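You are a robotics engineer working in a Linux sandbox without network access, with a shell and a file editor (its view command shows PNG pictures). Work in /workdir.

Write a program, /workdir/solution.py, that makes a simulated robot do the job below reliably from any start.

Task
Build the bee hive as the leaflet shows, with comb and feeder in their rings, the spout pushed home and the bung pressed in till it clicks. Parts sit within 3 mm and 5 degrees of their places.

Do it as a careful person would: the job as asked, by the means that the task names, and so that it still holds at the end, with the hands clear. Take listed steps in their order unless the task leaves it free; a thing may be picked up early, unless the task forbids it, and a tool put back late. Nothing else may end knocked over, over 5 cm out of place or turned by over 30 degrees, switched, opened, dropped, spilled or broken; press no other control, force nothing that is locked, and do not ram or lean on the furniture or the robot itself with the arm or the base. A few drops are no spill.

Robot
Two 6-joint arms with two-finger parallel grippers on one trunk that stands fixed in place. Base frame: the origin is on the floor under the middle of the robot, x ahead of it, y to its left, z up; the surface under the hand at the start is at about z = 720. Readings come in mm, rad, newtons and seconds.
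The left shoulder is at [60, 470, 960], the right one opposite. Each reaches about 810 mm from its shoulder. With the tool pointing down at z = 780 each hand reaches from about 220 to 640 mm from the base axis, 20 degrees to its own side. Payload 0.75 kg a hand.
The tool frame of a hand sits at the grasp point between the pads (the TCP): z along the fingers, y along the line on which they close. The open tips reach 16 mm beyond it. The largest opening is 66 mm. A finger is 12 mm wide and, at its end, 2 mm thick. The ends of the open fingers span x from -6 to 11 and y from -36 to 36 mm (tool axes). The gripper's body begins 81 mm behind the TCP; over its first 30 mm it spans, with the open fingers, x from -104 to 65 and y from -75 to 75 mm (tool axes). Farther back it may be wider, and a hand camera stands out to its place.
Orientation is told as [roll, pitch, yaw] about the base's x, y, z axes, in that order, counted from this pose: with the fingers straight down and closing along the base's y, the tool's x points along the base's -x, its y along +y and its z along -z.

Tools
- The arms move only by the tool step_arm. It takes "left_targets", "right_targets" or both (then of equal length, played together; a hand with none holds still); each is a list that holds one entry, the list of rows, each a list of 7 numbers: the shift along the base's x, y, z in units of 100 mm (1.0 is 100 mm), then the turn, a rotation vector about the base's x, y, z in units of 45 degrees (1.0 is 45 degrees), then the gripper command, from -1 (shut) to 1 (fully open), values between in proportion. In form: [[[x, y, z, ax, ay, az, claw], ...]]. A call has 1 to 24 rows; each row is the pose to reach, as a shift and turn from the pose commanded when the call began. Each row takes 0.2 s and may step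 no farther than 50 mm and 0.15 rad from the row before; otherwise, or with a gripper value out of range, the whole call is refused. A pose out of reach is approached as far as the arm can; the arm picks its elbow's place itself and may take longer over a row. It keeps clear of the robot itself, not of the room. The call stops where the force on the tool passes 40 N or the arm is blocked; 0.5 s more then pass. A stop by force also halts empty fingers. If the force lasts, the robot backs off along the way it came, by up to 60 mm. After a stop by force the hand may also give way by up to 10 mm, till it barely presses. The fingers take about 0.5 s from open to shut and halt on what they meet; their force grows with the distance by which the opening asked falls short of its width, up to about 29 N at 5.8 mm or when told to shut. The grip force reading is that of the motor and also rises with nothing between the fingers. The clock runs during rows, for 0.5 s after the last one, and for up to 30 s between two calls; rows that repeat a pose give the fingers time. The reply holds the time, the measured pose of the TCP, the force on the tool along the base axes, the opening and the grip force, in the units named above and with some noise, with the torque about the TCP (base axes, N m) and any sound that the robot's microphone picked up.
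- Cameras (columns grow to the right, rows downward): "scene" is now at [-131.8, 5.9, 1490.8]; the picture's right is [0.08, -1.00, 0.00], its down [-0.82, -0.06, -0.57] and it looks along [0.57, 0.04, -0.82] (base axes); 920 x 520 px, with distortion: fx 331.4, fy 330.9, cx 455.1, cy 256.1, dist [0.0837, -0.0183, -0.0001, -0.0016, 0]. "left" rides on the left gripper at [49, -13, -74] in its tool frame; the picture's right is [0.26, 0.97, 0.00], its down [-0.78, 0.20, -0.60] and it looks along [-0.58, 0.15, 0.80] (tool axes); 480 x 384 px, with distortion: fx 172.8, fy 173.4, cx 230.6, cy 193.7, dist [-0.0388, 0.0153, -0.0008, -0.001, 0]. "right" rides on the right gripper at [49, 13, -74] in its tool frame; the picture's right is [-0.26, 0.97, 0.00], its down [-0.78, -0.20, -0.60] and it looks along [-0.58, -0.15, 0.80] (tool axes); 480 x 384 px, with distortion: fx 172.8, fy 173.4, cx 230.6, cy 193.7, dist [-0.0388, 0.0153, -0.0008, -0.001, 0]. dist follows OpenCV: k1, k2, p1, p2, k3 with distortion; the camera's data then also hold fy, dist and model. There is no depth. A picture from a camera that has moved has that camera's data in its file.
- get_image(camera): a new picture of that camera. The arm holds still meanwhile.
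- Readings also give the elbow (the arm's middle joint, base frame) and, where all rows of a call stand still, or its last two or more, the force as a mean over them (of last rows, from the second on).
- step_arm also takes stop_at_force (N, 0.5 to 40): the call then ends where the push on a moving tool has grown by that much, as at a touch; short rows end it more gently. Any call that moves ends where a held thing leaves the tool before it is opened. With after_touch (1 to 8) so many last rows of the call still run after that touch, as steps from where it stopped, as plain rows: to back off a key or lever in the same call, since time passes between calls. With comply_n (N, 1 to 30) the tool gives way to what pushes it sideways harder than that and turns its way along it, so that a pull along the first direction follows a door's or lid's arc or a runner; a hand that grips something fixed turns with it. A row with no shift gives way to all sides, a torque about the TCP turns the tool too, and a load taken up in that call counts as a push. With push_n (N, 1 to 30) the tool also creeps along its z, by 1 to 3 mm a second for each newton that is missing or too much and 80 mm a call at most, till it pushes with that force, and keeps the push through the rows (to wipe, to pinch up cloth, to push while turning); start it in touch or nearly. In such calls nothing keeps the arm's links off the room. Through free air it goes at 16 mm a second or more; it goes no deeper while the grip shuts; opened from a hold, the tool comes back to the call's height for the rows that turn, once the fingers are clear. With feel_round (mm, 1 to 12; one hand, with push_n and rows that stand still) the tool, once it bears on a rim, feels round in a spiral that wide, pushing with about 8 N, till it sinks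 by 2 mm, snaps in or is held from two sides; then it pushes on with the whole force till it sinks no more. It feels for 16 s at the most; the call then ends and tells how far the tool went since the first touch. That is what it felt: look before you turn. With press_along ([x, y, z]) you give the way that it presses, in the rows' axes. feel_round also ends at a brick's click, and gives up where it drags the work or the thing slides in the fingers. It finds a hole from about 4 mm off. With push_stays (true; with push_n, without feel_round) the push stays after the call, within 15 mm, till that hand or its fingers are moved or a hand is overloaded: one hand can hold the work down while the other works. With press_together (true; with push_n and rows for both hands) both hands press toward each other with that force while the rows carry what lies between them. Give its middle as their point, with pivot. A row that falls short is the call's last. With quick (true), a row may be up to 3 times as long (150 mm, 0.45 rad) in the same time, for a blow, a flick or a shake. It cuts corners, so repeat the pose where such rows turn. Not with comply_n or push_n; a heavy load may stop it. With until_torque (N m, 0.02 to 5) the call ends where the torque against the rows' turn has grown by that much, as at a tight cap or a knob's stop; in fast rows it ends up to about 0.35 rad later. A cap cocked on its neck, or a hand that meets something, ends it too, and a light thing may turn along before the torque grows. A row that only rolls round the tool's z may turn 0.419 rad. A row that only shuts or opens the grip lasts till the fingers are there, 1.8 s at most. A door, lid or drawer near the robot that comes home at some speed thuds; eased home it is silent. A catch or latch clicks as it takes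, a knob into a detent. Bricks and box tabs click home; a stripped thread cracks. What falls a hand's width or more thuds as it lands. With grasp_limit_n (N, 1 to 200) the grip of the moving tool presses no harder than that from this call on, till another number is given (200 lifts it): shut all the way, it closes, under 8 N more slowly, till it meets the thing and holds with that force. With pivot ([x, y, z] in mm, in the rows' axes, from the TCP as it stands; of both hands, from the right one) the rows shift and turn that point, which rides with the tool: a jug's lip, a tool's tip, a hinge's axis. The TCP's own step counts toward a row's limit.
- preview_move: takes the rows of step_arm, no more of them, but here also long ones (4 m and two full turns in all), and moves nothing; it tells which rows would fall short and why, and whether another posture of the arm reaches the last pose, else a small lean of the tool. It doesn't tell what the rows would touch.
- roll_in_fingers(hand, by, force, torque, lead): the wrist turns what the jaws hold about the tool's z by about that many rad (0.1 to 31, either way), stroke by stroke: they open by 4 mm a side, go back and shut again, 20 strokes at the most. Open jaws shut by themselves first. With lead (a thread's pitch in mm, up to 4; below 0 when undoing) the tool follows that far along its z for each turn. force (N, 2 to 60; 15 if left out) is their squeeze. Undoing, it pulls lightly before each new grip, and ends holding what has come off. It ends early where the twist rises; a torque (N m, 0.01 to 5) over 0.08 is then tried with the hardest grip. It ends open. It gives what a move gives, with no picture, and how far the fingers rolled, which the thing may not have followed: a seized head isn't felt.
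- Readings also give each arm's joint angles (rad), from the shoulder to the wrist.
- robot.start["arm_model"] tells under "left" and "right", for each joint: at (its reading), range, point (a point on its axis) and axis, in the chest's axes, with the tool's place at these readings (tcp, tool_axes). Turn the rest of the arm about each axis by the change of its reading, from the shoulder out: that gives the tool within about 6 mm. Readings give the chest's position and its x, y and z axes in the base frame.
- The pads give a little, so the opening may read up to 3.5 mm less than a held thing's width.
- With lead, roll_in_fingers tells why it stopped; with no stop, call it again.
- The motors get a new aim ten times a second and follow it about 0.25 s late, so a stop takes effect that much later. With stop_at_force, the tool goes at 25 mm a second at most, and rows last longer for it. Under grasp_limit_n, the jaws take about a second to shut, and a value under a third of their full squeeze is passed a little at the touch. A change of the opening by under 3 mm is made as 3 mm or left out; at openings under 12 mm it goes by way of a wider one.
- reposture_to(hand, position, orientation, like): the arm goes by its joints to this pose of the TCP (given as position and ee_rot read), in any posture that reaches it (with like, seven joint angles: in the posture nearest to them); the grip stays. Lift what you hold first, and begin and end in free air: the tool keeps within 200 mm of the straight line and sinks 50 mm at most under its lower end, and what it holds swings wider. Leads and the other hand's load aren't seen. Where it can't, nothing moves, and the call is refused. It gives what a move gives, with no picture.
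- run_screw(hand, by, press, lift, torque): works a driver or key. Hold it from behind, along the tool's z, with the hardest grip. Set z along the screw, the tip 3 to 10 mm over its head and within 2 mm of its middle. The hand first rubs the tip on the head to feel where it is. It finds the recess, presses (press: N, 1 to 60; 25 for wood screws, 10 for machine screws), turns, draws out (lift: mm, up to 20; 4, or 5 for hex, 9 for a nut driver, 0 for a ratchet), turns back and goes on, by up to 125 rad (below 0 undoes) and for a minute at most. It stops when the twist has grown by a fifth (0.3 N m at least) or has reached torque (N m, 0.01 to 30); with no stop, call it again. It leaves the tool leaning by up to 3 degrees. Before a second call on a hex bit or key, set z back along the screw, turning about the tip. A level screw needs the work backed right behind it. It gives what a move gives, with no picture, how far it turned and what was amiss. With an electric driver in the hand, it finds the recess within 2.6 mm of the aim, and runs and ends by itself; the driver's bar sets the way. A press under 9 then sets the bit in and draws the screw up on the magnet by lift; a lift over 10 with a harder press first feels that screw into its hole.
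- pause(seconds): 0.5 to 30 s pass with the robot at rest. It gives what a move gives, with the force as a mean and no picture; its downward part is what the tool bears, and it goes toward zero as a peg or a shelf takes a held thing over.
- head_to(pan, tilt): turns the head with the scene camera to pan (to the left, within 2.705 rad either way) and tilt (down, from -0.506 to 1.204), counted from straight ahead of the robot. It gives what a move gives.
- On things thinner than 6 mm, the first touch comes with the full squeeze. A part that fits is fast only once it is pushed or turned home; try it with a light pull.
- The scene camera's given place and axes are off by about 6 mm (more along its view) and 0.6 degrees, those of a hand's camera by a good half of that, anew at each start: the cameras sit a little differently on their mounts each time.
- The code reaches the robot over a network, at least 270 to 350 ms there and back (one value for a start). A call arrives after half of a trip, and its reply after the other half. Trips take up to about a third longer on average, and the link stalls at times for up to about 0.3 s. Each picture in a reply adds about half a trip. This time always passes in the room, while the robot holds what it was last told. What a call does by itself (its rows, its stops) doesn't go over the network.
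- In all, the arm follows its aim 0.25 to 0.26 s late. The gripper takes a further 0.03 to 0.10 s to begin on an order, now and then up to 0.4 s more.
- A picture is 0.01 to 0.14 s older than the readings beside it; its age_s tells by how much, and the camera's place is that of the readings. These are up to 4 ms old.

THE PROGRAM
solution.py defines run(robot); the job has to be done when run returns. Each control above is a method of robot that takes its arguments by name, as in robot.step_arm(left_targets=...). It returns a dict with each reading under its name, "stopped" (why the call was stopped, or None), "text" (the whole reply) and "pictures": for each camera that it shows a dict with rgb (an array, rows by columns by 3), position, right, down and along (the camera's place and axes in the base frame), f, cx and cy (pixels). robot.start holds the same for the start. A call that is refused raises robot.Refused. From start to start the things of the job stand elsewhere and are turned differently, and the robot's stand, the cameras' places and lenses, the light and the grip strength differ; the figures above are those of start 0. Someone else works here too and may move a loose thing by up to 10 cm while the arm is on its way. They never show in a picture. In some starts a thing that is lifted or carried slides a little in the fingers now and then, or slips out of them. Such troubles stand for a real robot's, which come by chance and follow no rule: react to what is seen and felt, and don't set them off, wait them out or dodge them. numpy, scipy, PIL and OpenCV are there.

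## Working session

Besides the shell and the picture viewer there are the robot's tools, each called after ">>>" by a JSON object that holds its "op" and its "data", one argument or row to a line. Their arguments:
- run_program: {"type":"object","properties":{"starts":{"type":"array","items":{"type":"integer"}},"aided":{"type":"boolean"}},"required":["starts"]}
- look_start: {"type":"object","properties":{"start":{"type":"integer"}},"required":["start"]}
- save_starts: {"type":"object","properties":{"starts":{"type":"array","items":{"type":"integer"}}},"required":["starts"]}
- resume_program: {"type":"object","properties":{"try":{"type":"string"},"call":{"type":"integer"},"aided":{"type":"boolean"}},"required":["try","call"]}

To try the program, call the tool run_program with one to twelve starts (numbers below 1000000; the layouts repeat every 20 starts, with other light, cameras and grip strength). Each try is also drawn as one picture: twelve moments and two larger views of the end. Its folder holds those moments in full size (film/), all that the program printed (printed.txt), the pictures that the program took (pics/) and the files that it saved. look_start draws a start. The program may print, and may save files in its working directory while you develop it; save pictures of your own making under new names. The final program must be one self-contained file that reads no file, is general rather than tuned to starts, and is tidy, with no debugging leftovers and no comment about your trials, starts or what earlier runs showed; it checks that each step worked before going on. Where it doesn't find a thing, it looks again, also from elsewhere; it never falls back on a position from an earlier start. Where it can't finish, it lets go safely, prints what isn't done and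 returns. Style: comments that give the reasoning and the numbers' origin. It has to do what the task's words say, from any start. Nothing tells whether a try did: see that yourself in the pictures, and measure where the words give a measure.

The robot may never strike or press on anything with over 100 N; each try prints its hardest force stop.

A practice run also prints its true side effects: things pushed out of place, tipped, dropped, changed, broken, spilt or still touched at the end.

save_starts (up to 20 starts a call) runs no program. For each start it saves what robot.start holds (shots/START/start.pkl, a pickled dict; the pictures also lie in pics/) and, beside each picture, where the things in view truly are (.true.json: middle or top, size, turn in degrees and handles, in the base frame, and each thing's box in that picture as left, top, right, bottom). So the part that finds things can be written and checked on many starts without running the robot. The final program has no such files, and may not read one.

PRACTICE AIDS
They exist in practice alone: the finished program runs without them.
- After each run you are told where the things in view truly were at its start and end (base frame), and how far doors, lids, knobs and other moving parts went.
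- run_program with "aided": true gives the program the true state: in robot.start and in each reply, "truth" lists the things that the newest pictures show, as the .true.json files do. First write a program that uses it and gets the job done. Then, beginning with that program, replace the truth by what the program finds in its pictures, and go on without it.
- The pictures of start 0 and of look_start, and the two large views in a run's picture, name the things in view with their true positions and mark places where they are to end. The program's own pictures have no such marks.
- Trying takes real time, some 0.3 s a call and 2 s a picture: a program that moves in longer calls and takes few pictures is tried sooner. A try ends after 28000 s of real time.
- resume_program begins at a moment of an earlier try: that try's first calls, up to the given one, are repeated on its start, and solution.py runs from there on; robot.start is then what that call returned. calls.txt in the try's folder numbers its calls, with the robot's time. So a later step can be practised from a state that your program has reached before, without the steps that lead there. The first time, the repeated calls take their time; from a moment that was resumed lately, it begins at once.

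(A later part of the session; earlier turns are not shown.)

```bash
cd /workdir/dev; cat > k10.py <<'EOF'
from lib import *
for d in sorted(glob.glob('/workdir/runs/02[245]_*')):
    R=Run(os.path.basename(d)); rows=[]
    for e in R.log:
        if e['kind']=='call' and e['f']=='step_arm':
            tr={t['name']:t for t in e['rep'].get('truth',[])}
            if 'cork bung' in tr and 'hive lid' in tr:
                b=tr['cork bung']; r=np.array(b['centre'])-tr['hive lid']['centre']
                o=[s for s in SIDES if 24<e['rep'][s+'_opening']<28]
                if o and norm(r[:2])<15 and r[2]<21 and any(o[0] in k for k in e['kw']): rows.append('%d(%d,%d,%d t%d F%.0f)'%(e['n'],r[0],r[1],r[2]-2,b['tilt'],e['rep'][o[0]+'_wrist_force'][2]))
    if rows: print(os.path.basename(d),' '.join(rows))
EOF
python3 k10.py
```

```text
022_start21 497(1,0,15 t1 F1) 499(0,0,10 t1 F2) 500(0,0,4 t1 F16) 501(0,0,0 t0 F23) 502(0,0,0 t0 F37) 503(0,0,0 t0 F2)
022_start33 319(1,-2,17 t1 F1) 321(1,0,10 t0 F6) 322(0,0,5 t1 F15) 323(0,0,0 t0 F24) 324(0,0,0 t0 F36) 325(0,0,0 t0 F1)
022_start56 394(-1,1,17 t2 F2) 396(-1,1,9 t2 F4) 397(0,0,5 t5 F15) 398(-1,0,4 t7 F22) 399(-1,0,4 t6 F32) 400(-1,1,4 t6 F36) 401(-1,1,4 t6 F0) 415(-1,1,4 t6 F4) 416(-1,1,4 t6 F19) 417(-1,1,4 t6 F22) 418(-1,1,2 t5 F34) 419(-1,0,2 t5 F-1)
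024_start22 288(2,0,16 t2 F0) 290(1,0,10 t3 F2) 291(0,0,6 t3 F9) 292(0,0,4 t3 F18) 293(0,0,4 t3 F-2)
024_start25 355(-4,-2,12 t2 F3) 356(-4,-2,12 t3 F13) 358(1,0,11 t1 F-0) 359(0,0,9 t2 F5) 360(0,1,6 t3 F12) 361(-1,0,6 t5 F-5) 362(0,0,6 t1 F-1) 363(0,0,6 t2 F1) 364(0,1,6 t3 F10) 365(0,1,6 t4 F-5) 367(-1,1,6 t6 F-3) 370(0,0,5 t1 F-0) 372(0,0,6 t4 F2) 373(0,0,5 t2 F0) 374(-1,0,6 t2 F8) 375(-1,0,5 t3 F-4) 376(0,-1,5 t4 F-3) 377(0,-1,6 t2 F1) 378(0,0,5 t2 F12) 379(-1,-1,5 t4 F-3) 380(0,0,5 t4 F-1) 381(-1,-1,5 t2 F1) 382(-1,0,5 t2 F11) 383(0,0,5 t4 F-4) 385(-1,-1,5 t5 F-4) 388(-1,-1,5 t3 F0) 390(0,-1,5 t3 F7) 391(-1,0,6 t2 F3) 392(0,0,5 t3 F10) 393(-1,0,5 t4 F-3)
024_start26 369(0,1,17 t1 F0) 371(0,1,10 t3 F2) 372(0,0,6 t2 F10) 373(0,-1,4 t2 F20) 374(0,0,4 t2 F2)
024_start27 625(0,0,12 t2 F2) 626(0,-1,9 t1 F5) 627(0,0,5 t2 F11) 628(0,1,5 t3 F-4) 629(0,0,5 t1 F-2) 630(1,0,5 t2 F4) 631(1,0,4 t4 F15) 632(0,1,5 t5 F-4) 633(0,0,4 t1 F-3) 634(0,1,4 t3 F-1) 635(1,1,4 t5 F12) 636(0,1,5 t6 F-3) 638(0,1,4 t7 F-3) 641(0,1,4 t1 F0) 643(-1,1,4 t1 F1) 644(0,1,5 t3 F-1) 645(0,1,4 t5 F15) 646(0,1,4 t6 F-4) 647(0,1,5 t2 F-4) 648(0,0,4 t4 F1) 649(0,1,4 t5 F13) 650(0,1,3 t6 F-3) 651(-1,1,4 t2 F-2) 652(0,1,3 t4 F3) 653(0,1,4 t6 F9) 654(0,2,3 t7 F-4) 656(0,2,3 t8 F-4) 659(0,1,4 t2 F-0) 661(-1,1,4 t2 F2) 662(0,1,4 t4 F-1) 663(0,1,4 t5 F11) 664(0,1,3 t6 F-4) 665(-1,0,4 t1 F-3) 666(0,0,4 t3 F-0) 667(0,1,4 t4 F15) 668(0,1,3 t5 F-2) 669(-1,1,4 t2 F-1) 670(0,1,4 t3 F-1) 671(-1,1,3 t4 F13) 672(0,1,3 t5 F-4) 674(0,1,3 t6 F-4) 677(0,1,3 t1 F-1) 679(-1,1,4 t2 F2) 680(0,1,3 t2 F-1) 681(0,0,3 t4 F14) 682(0,1,3 t5 F-5) 683(0,0,3 t1 F-2) 684(0,1,3 t2 F0) 685(0,1,3 t4 F13) 686(0,1,3 t5 F-4) 687(0,0,3 t1 F-0) 688(0,1,3 t2 F1) 689(0,0,3 t4 F13) 690(0,1,2 t5 F-5)
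024_start29 328(0,0,15 t1 F1) 330(1,0,10 t2 F2) 331(0,-1,6 t2 F8) 332(0,0,1 t1 F16) 333(0,0,0 t1 F-2)
024_start30 319(-1,0,15 t2 F1) 321(0,0,10 t3 F1) 322(0,-1,6 t2 F10) 323(0,-1,4 t2 F18) 324(0,-1,4 t2 F1)
024_start31 361(2,0,13 t2 F2) 363(1,0,10 t3 F2) 364(0,0,6 t3 F9) 365(0,0,2 t2 F15) 366(-1,0,1 t2 F-2)
025_start24 323(2,-2,16 t0 F2) 325(2,-1,12 t0 F3) 326(2,-1,12 t1 F14) 327(2,-1,12 t1 F21) 328(-2,1,12 t1 F4) 329(0,0,6 t1 F8) 330(0,0,5 t1 F10) 331(0,0,0 t2 F18) 332(1,1,0 t2 F-2)
025_start27 364(0,0,16 t3 F1) 366(0,0,10 t4 F8) 367(-1,0,6 t4 F8) 368(-1,0,4 t4 F18) 369(-1,1,4 t4 F-1)
025_start28 346(0,-1,8 t1 F7) 347(0,0,6 t1 F8) 348(0,0,4 t1 F20) 349(1,0,4 t1 F-2)
025_start32 343(2,-1,17 t3 F-1) 345(1,0,10 t3 F2) 346(0,0,6 t3 F8) 347(0,0,1 t3 F17) 348(0,0,1 t3 F-2)
025_start36 346(-1,-2,15 t1 F1) 348(2,-4,12 t2 F9) 349(0,0,9 t24 F13) 350(-1,1,7 t34 F19) 351(2,-3,14 t35 F-1) 352(0,1,9 t35 F-0) 353(-1,0,8 t35 F10) 354(-2,0,8 t37 F19) 355(3,1,11 t37 F-1)
025_start37 360(1,-2,18 t2 F-1) 362(2,0,12 t2 F2) 363(1,-1,6 t2 F8) 364(1,0,0 t2 F17) 365(0,0,0 t2 F0)
025_start39 347(0,0,18 t1 F1) 349(0,0,10 t2 F0) 350(0,0,6 t1 F8) 351(0,0,4 t2 F18) 352(-1,0,3 t2 F-1)
```

```bash
cd /workdir/dev; ./n.sh 025_start38 30 70; python3 t2.py 025_start23 225 240 right yellow | cut -c1-220;  ./n.sh 025_start23 222 240
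```

```text
[33]   search scene comb [(0.28, [545.0, 240.0, 724.0], 1), (0.28, [545.0, 240.0, 724.0], 1)]
[33]   search scene spout [(0.35, [364.0, 67.0, 735.0], 0), (0.34, [368.0, 68.0, 735.0], 0)]
[33]   search scene bung [(0.36, [581.0, -204.0, 724.0], 1), (0.35, [580.0, -204.0, 724.0], 1)]
[33] === step 1 clear_site t=92 cpu=21
[34]   search scene comb [(0.28, [545.0, 240.0, 724.0], 1), (0.28, [545.0, 240.0, 724.0], 1)]
[34]   search scene spout [(0.35, [367.0, 67.0, 735.0], 0), (0.35, [364.0, 67.0, 735.0], 0)]
[34]   search scene bung [(0.37, [581.0, -204.0, 724.0], 1), (0.36, [580.0, -204.0, 724.0], 1)]
[34] === step 2 lay_floor t=92 cpu=23
[34]   miss floor [-46.6  25.3  -0. ] 98.86
[34] drag right z [-0. -0. -1.] to [ 356. -157.  720.] 106.44 -154.70
[41] grip right (0, 200) 61.40 26.90
[44] grip right (66.0,) 66.00 0.10
[47]   miss floor [-4.9 -4.9 -0. ] 15.25
[47] drag right z [-0. -0. -1.] to [ 356. -157.  720.] -169.96 -154.70
[52] grip right (0, 200) 61.70 27.10
[54] grip right (66.0,) 66.00 0.10
[57]   miss floor [-0.6  0.7 -0. ] 1.16
[59]   search scene comb [(0.29, [545.0, 240.0, 724.0], 1), (0.28, [545.0, 240.0, 724.0], 1)]
[59]   search scene spout [(0.35, [367.0, 67.0, 735.0], 0), (0.34, [368.0, 68.0, 735.0], 0)]
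[59]   search scene bung [(0.36, [581.0, -203.0, 724.0], 1), (0.35, [580.0, -204.0, 724.0], 1)]
[59] === step 3 ('comb',) t=149 cpu=27
[59]   miss comb [184.4 399.8 -18. ] 0.03
[59] plan comb left G [ 2. -3. 26.] z [ 0. -0. -1.] goal [542. 242. 728.]
[59] plan comb left G [ 2. -3. 26.] z [ 0. -0. -1.] goal [542. 242. 728.]
[59] SETBACK no way to grasp the comb
[59] SETBACK no way to grasp the comb
[60]   search scene comb [(0.29, [545.0, 240.0, 724.0], 1), (0.28, [545.0, 240.0, 724.0], 1)]
[60]   search scene spout [(0.35, [364.0, 67.0, 735.0], 0), (0.34, [368.0, 68.0, 735.0], 0)]
[60]   search scene bung [(0.36, [581.0, -203.0, 724.0], 1), (0.35, [580.0, -204.0, 724.0], 1)]
[60] === step 3 ('comb',) t=149 cpu=30
[62]   miss comb [184.2 400.1 -18. ] 0.03
[62] plan comb left G [ 2. -3. 26.] z [ 0. -0. -1.] goal [541. 243. 728.]
[62] plan comb left G [ 2. -3. 26.] z [ 0. -0. -1.] goal [541. 243. 728.]
[62] SETBACK no way to grasp the comb
[62] SETBACK no way to grasp the comb
[64]   search scene comb [(0.29, [545.0, 240.0, 724.0], 1), (0.28, [545.0, 240.0, 724.0], 1)]
[64]   search scene spout [(0.35, [364.0, 67.0, 735.0], 0), (0.33, [368.0, 69.0, 735.0], 0)]
[64]   search scene bung [(0.36, [581.0, -203.0, 724.0], 1), (0.36, [580.0, -204.0, 724.0], 1)]
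[64] === step 3 ('comb',) t=164 cpu=33
[66]   miss comb [183.8 400.3 -18. ] 0.03
[66] plan comb left G [ 2. -3. 26.] z [ 0. -0. -1.] goal [541. 243. 728.]
[66] plan comb left G [ 2. -3. 26.] z [ 0. -0. -1.] goal [541. 243. 728.]
[66] SETBACK no way to grasp the comb
[66] SETBACK no way to grasp the comb
[68]   search scene comb [(0.28, [545.0, 241.0, 724.0], 1), (0.27, [545.0, 241.0, 724.0], 1)]
[68]   search scene spout [(0.35, [364.0, 68.0, 735.0], 0), (0.33, [368.0, 69.0, 735.0], 0)]
[68]   search scene bung [(0.36, [581.0, -203.0, 724.0], 1), (0.35, [580.0, -203.0, 724.0], 1)]
[68] === step 3 ('comb',) t=176 cpu=36
[70]   miss comb [183.8 400.3 -18. ] 0.03
[70] plan comb left G [ 2. -3. 26.] z [ 0. -0. -1.] goal [541. 243. 728.]
[70] plan comb left G [ 2. -3. 26.] z [ 0. -0. -1.] goal [541. 243. 728.]
[70] SETBACK no way to grasp the comb
[70] SETBACK no way to grasp the comb
225 get_ l floor [399.2 -13.8] y-142 t0 | yellow [  0.4 271.4 753. ] y52 t0 | yellow [  0.3  -0.  876. ] y-180 t0
226 step  floor [399.2 -13.8] y-142 t0 | yellow [  0.4 271.4 753. ] y52 t0 | yellow [  0.3  -0.  876. ] y-180 t0 | [356.9, -50.5, 915.6] 30.4 [1.1, 0.7, -1.0] 
227 step  floor [399.2 -13.8] y-142 t0 | yellow [  0.4 271.4 753. ] y52 t0 | yellow [  0.3  -0.  876. ] y-180 t0 | [275.3, -467.5, 1081.6] 30.4 [2.7, 0.0, 2.0] 
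229 step  floor [399.2 -13.8] y-142 t0 | yellow [  0.4 271.4 753. ] y52 t0 | yellow [  0.3  -0.  876. ] y-180 t0 | [559.1, -178.9, 808.4] 38.4 [-3.0, -1.4, 1.6] 
231 step  floor [399.2 -13.8] y-142 t0 | yellow [  0.4 271.4 753. ] y52 t0 | yellow [  0.3  -0.  876. ] y-180 t0 | [566.1, -180.4, 779.8] 38.4 [-3.0, -1.9, -0.5] 
232 step  floor [399.2 -13.8] y-142 t0 | yellow [  0.4 271.4 753. ] y52 t0 | yellow [  0.3  -0.  876. ] y-180 t0 | [570.5, -181.2, 755.5] 38.4 [-5.5, -2.1, 1.5] 
233 step  floor [399.2 -13.8] y-142 t0 | yellow [  0.4 271.4 753. ] y52 t0 | yellow [  0.3  -0.  876. ] y-180 t0 | [570.6, -180.1, 754.5] 38.4 [-1.8, -2.7, 0.9] 
234 step  floor [399.2 -13.8] y-142 t0 | yellow [  0.4 271.4 753. ] y52 t0 | yellow [  0.3  -0.  876. ] y-180 t0 | [569.2, -179.8, 755.2] 38.4 [1.8, 2.3, -1.7] 
235 step  floor [399.2 -13.8] y-142 t0 | yellow [  0.4 271.4 754. ] y52 t0 | yellow [  0.3  -0.  876. ] y-180 t0 | [568.8, -179.1, 756.0] 17.4 [4.7, 1.7, -0.2] 
236 step  floor [399.2 -13.8] y-142 t0 | yellow [ -3.8 270.9 754. ] y53 t1 | yellow [  0.3  -0.  876. ] y-180 t0 | [571.4, -176.1, 790.8] 6.8 [4.2, 2.8, -3.1] 
237 paus  floor [399.2 -13.8] y-142 t0 | yellow [ -3.8 270.9 754. ] y53 t1 | yellow [  0.3  -0.  876. ] y-180 t0 | [571.7, -176.1, 791.3] 6.8 [4.3, 2.6, -1.6] 
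238 step  floor [399.2 -13.8] y-142 t0 | yellow [ -7.2 269.8 799. ] y53 t2 | yellow [  0.3  -0.  876. ] y-180 t0 | [572.7, -173.0, 836.8] 6.8 [0.1, 0.2, -3.2] 
[222] grip right (30.0,) 30.40 0.00
[225]   track left floor FAIL met 0.22 sc 0.04 sh 0.17 chi -1
[225]   miss first yellow frame [-0.  -0.3  0.1] 0.39
[228] === step 8 ('second yellow frame',) t=519 cpu=55
[228]   miss second yellow frame [  -0.8 -271.2 -163.6] 51.27
[228] plan second yellow frame right G [-54.  -3.  30.] z [-0. -0. -1.] goal [ 572. -228.  728.]
[228] plan second yellow frame right G [-54.  -3.  30.] z [-0. -0. -1.] goal [ 572. -228.  728.]
[228] plan second yellow frame right G [54. -2. 30.] z [-0.   -0.17 -0.98] goal [403. -15. 891.]
[235] grip right (0, 200) 17.40 33.40
[236] SETBACK the second yellow frame slips from the fingers
[238] Traceback (most recent call last):
```

View /workdir/runs/025_start38/film.png

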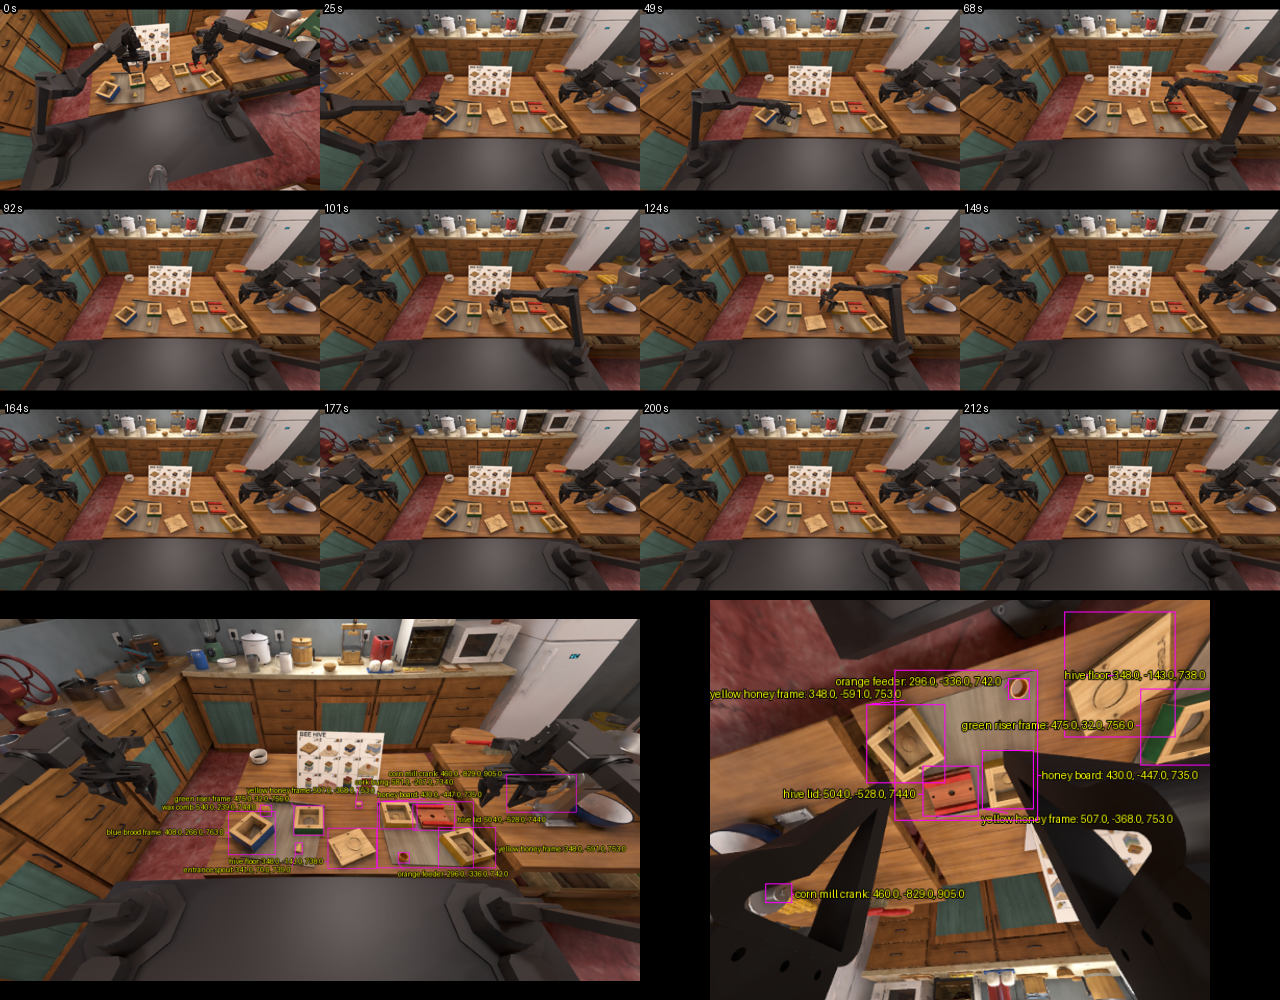

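```bash
cd /workdir/dev; cat >> lib.py <<'EOF'
def job_at(run,step,k=0):
    R=Run(run); e=[e for e in R.log if e['kind']=='state' and e['step']==step][k]
    d=pickle.loads(e['state']); j=Job.__new__(Job); w=World(); w.__dict__=d.pop('world'); j.__dict__.update(d); j.world=w; return j
EOF
cat > k11.py <<'EOF'
from lib import *
j=job_at('025_start38',3); w=j.world
for n in w.parts(): print(n,w.pose(n)[:3,3].round(),round(heading(w.pose(n)[:3,0])))
name='comb'; here=w.pose(name); ways=grasps(name)
pl=j.free_places(name,[w.pose('floor')[:3,3]]); print([p[:3,3].round().tolist() for p in pl[::9]])
for side in SIDES:
    ob=j.obstacles(side,[name,*SIDES])
    for label,T0 in [('here',here),('seat',j.seat(name))]+[('p%d'%i,p) for i,p in enumerate(pl[::9])]:
        ok=[]
        for G in ways[0]:
            T=T0@G; take=[inverse(side,T@shift(0,0,-b)) for b in (0,25,55)]
            if max(map(strain,take))<np.inf: ok.append((round(j.clearance(side,take,ob,66)),round(np.degrees(np.arccos(-T[2,2]-1e-9)))))
        print(side,label,len(ok),sorted(set(ok))[::-1][:12])
EOF
python3 k11.py
```

```text
lid [ 510. -526.  728.] 89
blue frame [408. 267. 728.] 56
green frame [477.  34. 728.] 180
first yellow frame [ 353. -590.  728.] 16
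second yellow frame [ 512. -365.  728.] 89
floor [ 357. -157.  720.] -156
first board [ 436. -446.  720.] -91
second board [437. 132. 720.] -99
comb [542. 242. 728.] 0
feeder [ 300. -336.  728.] 0
spout [363.  66. 739.] -9
bung [ 585. -204.  720.] 0
[[526.0, -102.0, 720.0], [361.0, -417.0, 728.0], [511.0, -237.0, 720.0], [376.0, -342.0, 728.0], [526.0, -177.0, 720.0], [316.0, -462.0, 728.0]]
left here 130 [(10, 0), (9, 10), (8, 30), (8, 20), (8, 10), (8, 0), (7, 30), (7, 20), (7, 10), (7, 0), (6, 30), (6, 20)]
left seat 10 [(8, 50), (8, 40), (-2, 50), (-10, 40)]
left p0 0 []
left p1 0 []
left p2 0 []
left p3 0 []
left p4 0 []
left p5 0 []
right here 0 []
right seat 174 [(10, 0), (9, 10), (9, 0), (8, 50), (8, 40), (8, 30), (8, 20), (7, 30), (6, 50), (2, 50), (1, 50), (1, 40)]
right p0 65 [(9, 10), (8, 50), (8, 40), (8, 30), (8, 20), (5, 50), (3, 30), (2, 50), (0, 50), (0, 40), (-1, 50), (-3, 50)]
right p1 162 [(10, 0), (9, 10), (8, 50), (8, 40), (8, 30), (8, 20), (7, 50), (7, 40), (6, 50), (6, 40), (5, 50), (3, 30)]
right p2 142 [(10, 0), (9, 10), (9, 0), (8, 40), (8, 30), (8, 20), (7, 20), (6, 40), (6, 30), (6, 20), (5, 30), (5, 20)]
right p3 172 [(10, 0), (9, 10), (8, 50), (8, 40), (8, 30), (8, 20), (7, 50), (7, 40), (6, 50), (6, 40), (5, 30), (4, 40)]
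right p4 120 [(10, 0), (9, 10), (9, 0), (8, 50), (8, 40), (8, 30), (8, 20), (8, 10), (7, 10), (7, 0), (6, 30), (6, 20)]
right p5 155 [(10, 0), (9, 10), (8, 50), (8, 40), (8, 30), (8, 20), (7, 50), (5, 40), (5, 30), (4, 30), (2, 30), (1, 40)]
```

```bash
cd /workdir/dev; cat > k12.py <<'EOF'
from lib import *
for d in sorted(glob.glob('/workdir/runs/02[2345]_*')):
    R=Run(os.path.basename(d)); calls=[e for e in R.log if e['kind']=='call' and 't' in e['rep'] and 'left_opening' in e['rep']]
    grips={s:None for s in SIDES}; n=0; out=[]
    for a,b in zip(calls,calls[1:]):
        for s in SIDES:
            oa,ob=a['rep'][s+'_opening'],b['rep'][s+'_opening']
            shut=b['f']=='step_arm' and s+'_targets' in b['kw'] and b['kw'][s+'_targets'][0][-1][6]==-1
            if shut and 'grasp_limit_n' in b['kw'] and ob>5 and oa>ob+3: grips[s]=b; n+=1
            elif grips[s] and ob<oa-3.5 and (shut or s+'_targets' not in b['kw']):
                g=grips[s]; p0,p1=np.array(g['rep'][s+'_position']),np.array(b['rep'][s+'_position'])
                T0={(t['name'],i):t for i,t in enumerate(g['rep'].get('truth',[]))}
                near=min(T0.values(),key=lambda t:norm(np.array(t['centre'])-p0)+(1e3 if 'board' in t['name'] else 0)) if T0 else None
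                now=min((t for t in b['rep']['truth'] if t['name']==near['name']),key=lambda t:norm(np.array(t['centre'])[:2]-p1[:2]),default=None) if near else None
                out.append('  call %d %s after %.1fs open %.0f->%.0f rise %.0f away %.0f | %s %s'%(b['n'],s,b['rep']['t']-g['rep']['t'],oa,ob,p1[2]-p0[2],norm((p1-p0)[:2]),near and near['name'],now and (np.array(now['centre'])-near['centre'],now['tilt'],now['yaw']-near['yaw']))); grips[s]=None
            elif not shut and s+'_targets' in b['kw']: grips[s]=None
    print(os.path.basename(d),n,'grips'); print('\n'.join(out)) if out else 0
EOF
python3 k12.py
```

```text
022_start21 16 grips
022_start33 13 grips
022_start45 6 grips
022_start56 16 grips
  call 269 right after 10.7s open 18->0 rise 175 away 1 | yellow honey frame (array([ 2., -3.,  0.]), 0, -1.0)
023_start21 4 grips
024_start22 12 grips
024_start23 7 grips
  call 56 right after 10.4s open 60->0 rise 0 away 85 | hive floor (array([-115.,   45.,    0.]), 0, -118.0)
  call 90 left after 10.0s open 47->0 rise 83 away 49 | wax comb (array([ 2., -1.,  0.]), 0, 358.0)
024_start24 9 grips
  call 188 left after 1.9s open 18->7 rise 31 away 5 | green riser frame (array([ 2., -3.,  0.]), 0, -2.0)
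024_start25 14 grips
  call 283 right after 10.9s open 17->0 rise 294 away 9 | hive lid (array([-10.,  -1.,   0.]), 0, 0.0)
024_start26 14 grips
024_start27 18 grips
  call 44 right after 8.3s open 60->0 rise -2 away 70 | hive floor (array([-123.,   18.,    0.]), 0, -92.0)
  call 408 right after 10.4s open 17->0 rise 185 away 15 | yellow honey frame (array([ 13., -22.,  -1.]), 0, -3.0)
024_start28 4 grips
024_start29 14 grips
024_start30 14 grips
024_start31 15 grips
  call 193 left after 1.8s open 18->7 rise 31 away 3 | green riser frame (array([ 6., -1.,  0.]), 0, 2.0)
024_start32 4 grips
024_start34 8 grips
025_start23 10 grips
  call 236 right after 1.9s open 17->7 rise 35 away 4 | yellow honey frame (array([3., 3., 0.]), 1, 1.0)
025_start24 14 grips
025_start27 15 grips
  call 44 right after 9.0s open 60->0 rise -2 away 71 | hive floor (array([-121.,   23.,    0.]), 0, -109.0)
  call 262 right after 11.0s open 17->0 rise 182 away 21 | yellow honey frame (array([4., 2., 0.]), 0, 0.0)
025_start28 14 grips
025_start32 14 grips
025_start34 8 grips
025_start35 15 grips
  call 112 left after 10.0s open 18->0 rise 129 away 9 | blue brood frame (array([ 47., -12.,   0.]), 0, 4.0)
  call 318 right after 10.0s open 18->0 rise 139 away 4 | hive lid (array([6., 0., 0.]), 0, 0.0)
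  call 376 right after 11.5s open 26->0 rise 309 away 8 | cork bung (array([-21.,  14.,   0.]), 90, 44.0)
025_start36 13 grips
025_start37 15 grips
  call 240 right after 11.2s open 17->0 rise 162 away 1 | yellow honey frame (array([-1., -2., -1.]), 0, 0.0)
  call 312 right after 11.3s open 17->0 rise 240 away 7 | hive lid (array([6., 2., 0.]), 0, 0.0)
025_start38 2 grips
025_start39 15 grips
025_start40 5 grips
```

```bash
cd /workdir/dev; cat > k13.py <<'EOF'
from lib import *
rows=[]
for d in sorted(glob.glob('/workdir/runs/02[45]_*')):
    R=Run(os.path.basename(d)); D=[e for e in R.log if e['kind']=='drive']
    for a,b in zip(D,D[1:]):
        if a['held'] and a['held']==b['held'] and a['held'] not in('spout','floor') and a['free'] and not b['free'] and b['n']-a['n']==2 and a['side']==b['side']:
            s=a['side']; e=[(forward(s,x['q1'])-forward(s,x['path'][-1]))[:3,3] for x in (a,b)]
            # radial / tangential
            u=unit((forward(s,a['q1'])[:3,3]-SHOULDER[s])*(1,1,0)); M=np.array([u,np.cross(Z,u),Z])
            rows.append((a['held'],M@e[0],M@e[1]))
for grp in (['bung'],['comb','feeder'],['blue frame'],['green frame','first yellow frame','second yellow frame','lid']):
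    E=np.array([np.r_[a,b] for n,a,b in rows if n in grp]); print(grp,len(E),'mean',E.mean(0),'std',E.std(0))
    F=E[E[:,5]<2.2]; G=E[E[:,5]>=2.2]
    print('   free',len(F),F.mean(0),F.std(0),'slope',[np.polyfit(F[:,k],F[:,3+k],1)[0].round(2) for k in range(3)] if len(F)>3 else '')
    print('   contact',len(G),G.mean(0),G.std(0),'slope',[np.polyfit(G[:,k],G[:,3+k],1)[0].round(2) for k in range(3)] if len(G)>3 else '')
EOF
python3 k13.py
```

```text
['bung'] 19 mean [ 0.28 -0.7   0.88  0.52 -0.7   4.12] std [0.64 1.54 2.66 0.75 0.89 2.75]
   free 5 [-0.08 -0.98 -0.44  0.12 -0.8   1.46] [0.41 1.02 1.23 0.34 0.16 0.71] slope [np.float64(0.72), np.float64(0.14), np.float64(-0.52)]
   contact 14 [ 0.4  -0.6   1.34  0.67 -0.66  5.07] [0.65 1.67 2.87 0.8  1.03 2.58] slope [np.float64(-0.0), np.float64(0.53), np.float64(0.7)]
['comb', 'feeder'] 50 mean [ 0.38  0.6  -0.16  0.68  0.18  1.31] std [1.02 1.62 2.69 1.28 1.26 2.24]
   free 40 [ 0.29  0.52 -0.46  0.26  0.01  0.33] [0.91 1.7  2.48 0.83 1.18 0.69] slope [np.float64(-0.03), np.float64(0.42), np.float64(0.02)]
   contact 10 [0.73 0.9  1.06 2.39 0.85 5.26] [1.3  1.21 3.11 1.33 1.33 1.95] slope [np.float64(0.06), np.float64(0.88), np.float64(0.32)]
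['blue frame'] 28 mean [0.62 0.96 0.26 0.72 0.49 2.45] std [1.06 1.27 1.67 1.4  0.79 2.07]
   free 10 [ 0.72  1.26  0.09 -0.49  0.26  0.16] [0.83 1.44 1.4  1.01 0.29 1.74] slope [np.float64(-0.82), np.float64(0.06), np.float64(-0.99)]
   contact 18 [0.57 0.8  0.36 1.4  0.62 3.72] [1.16 1.13 1.8  1.1  0.94 0.69] slope [np.float64(-0.43), np.float64(0.64), np.float64(0.06)]
['green frame', 'first yellow frame', 'second yellow frame', 'lid'] 80 mean [ 0.59 -0.26  1.19  0.66 -0.15  1.74] std [1.32 1.51 3.74 0.86 1.09 2.67]
   free 47 [ 0.35 -0.26  0.43  0.31 -0.05 -0.02] [0.93 1.37 2.61 0.56 0.85 1.43] slope [np.float64(0.21), np.float64(0.2), np.float64(0.17)]
   contact 33 [ 0.93 -0.27  2.28  1.17 -0.3   4.25] [1.67 1.7  4.7  0.96 1.35 1.91] slope [np.float64(0.43), np.float64(0.61), np.float64(0.25)]
```

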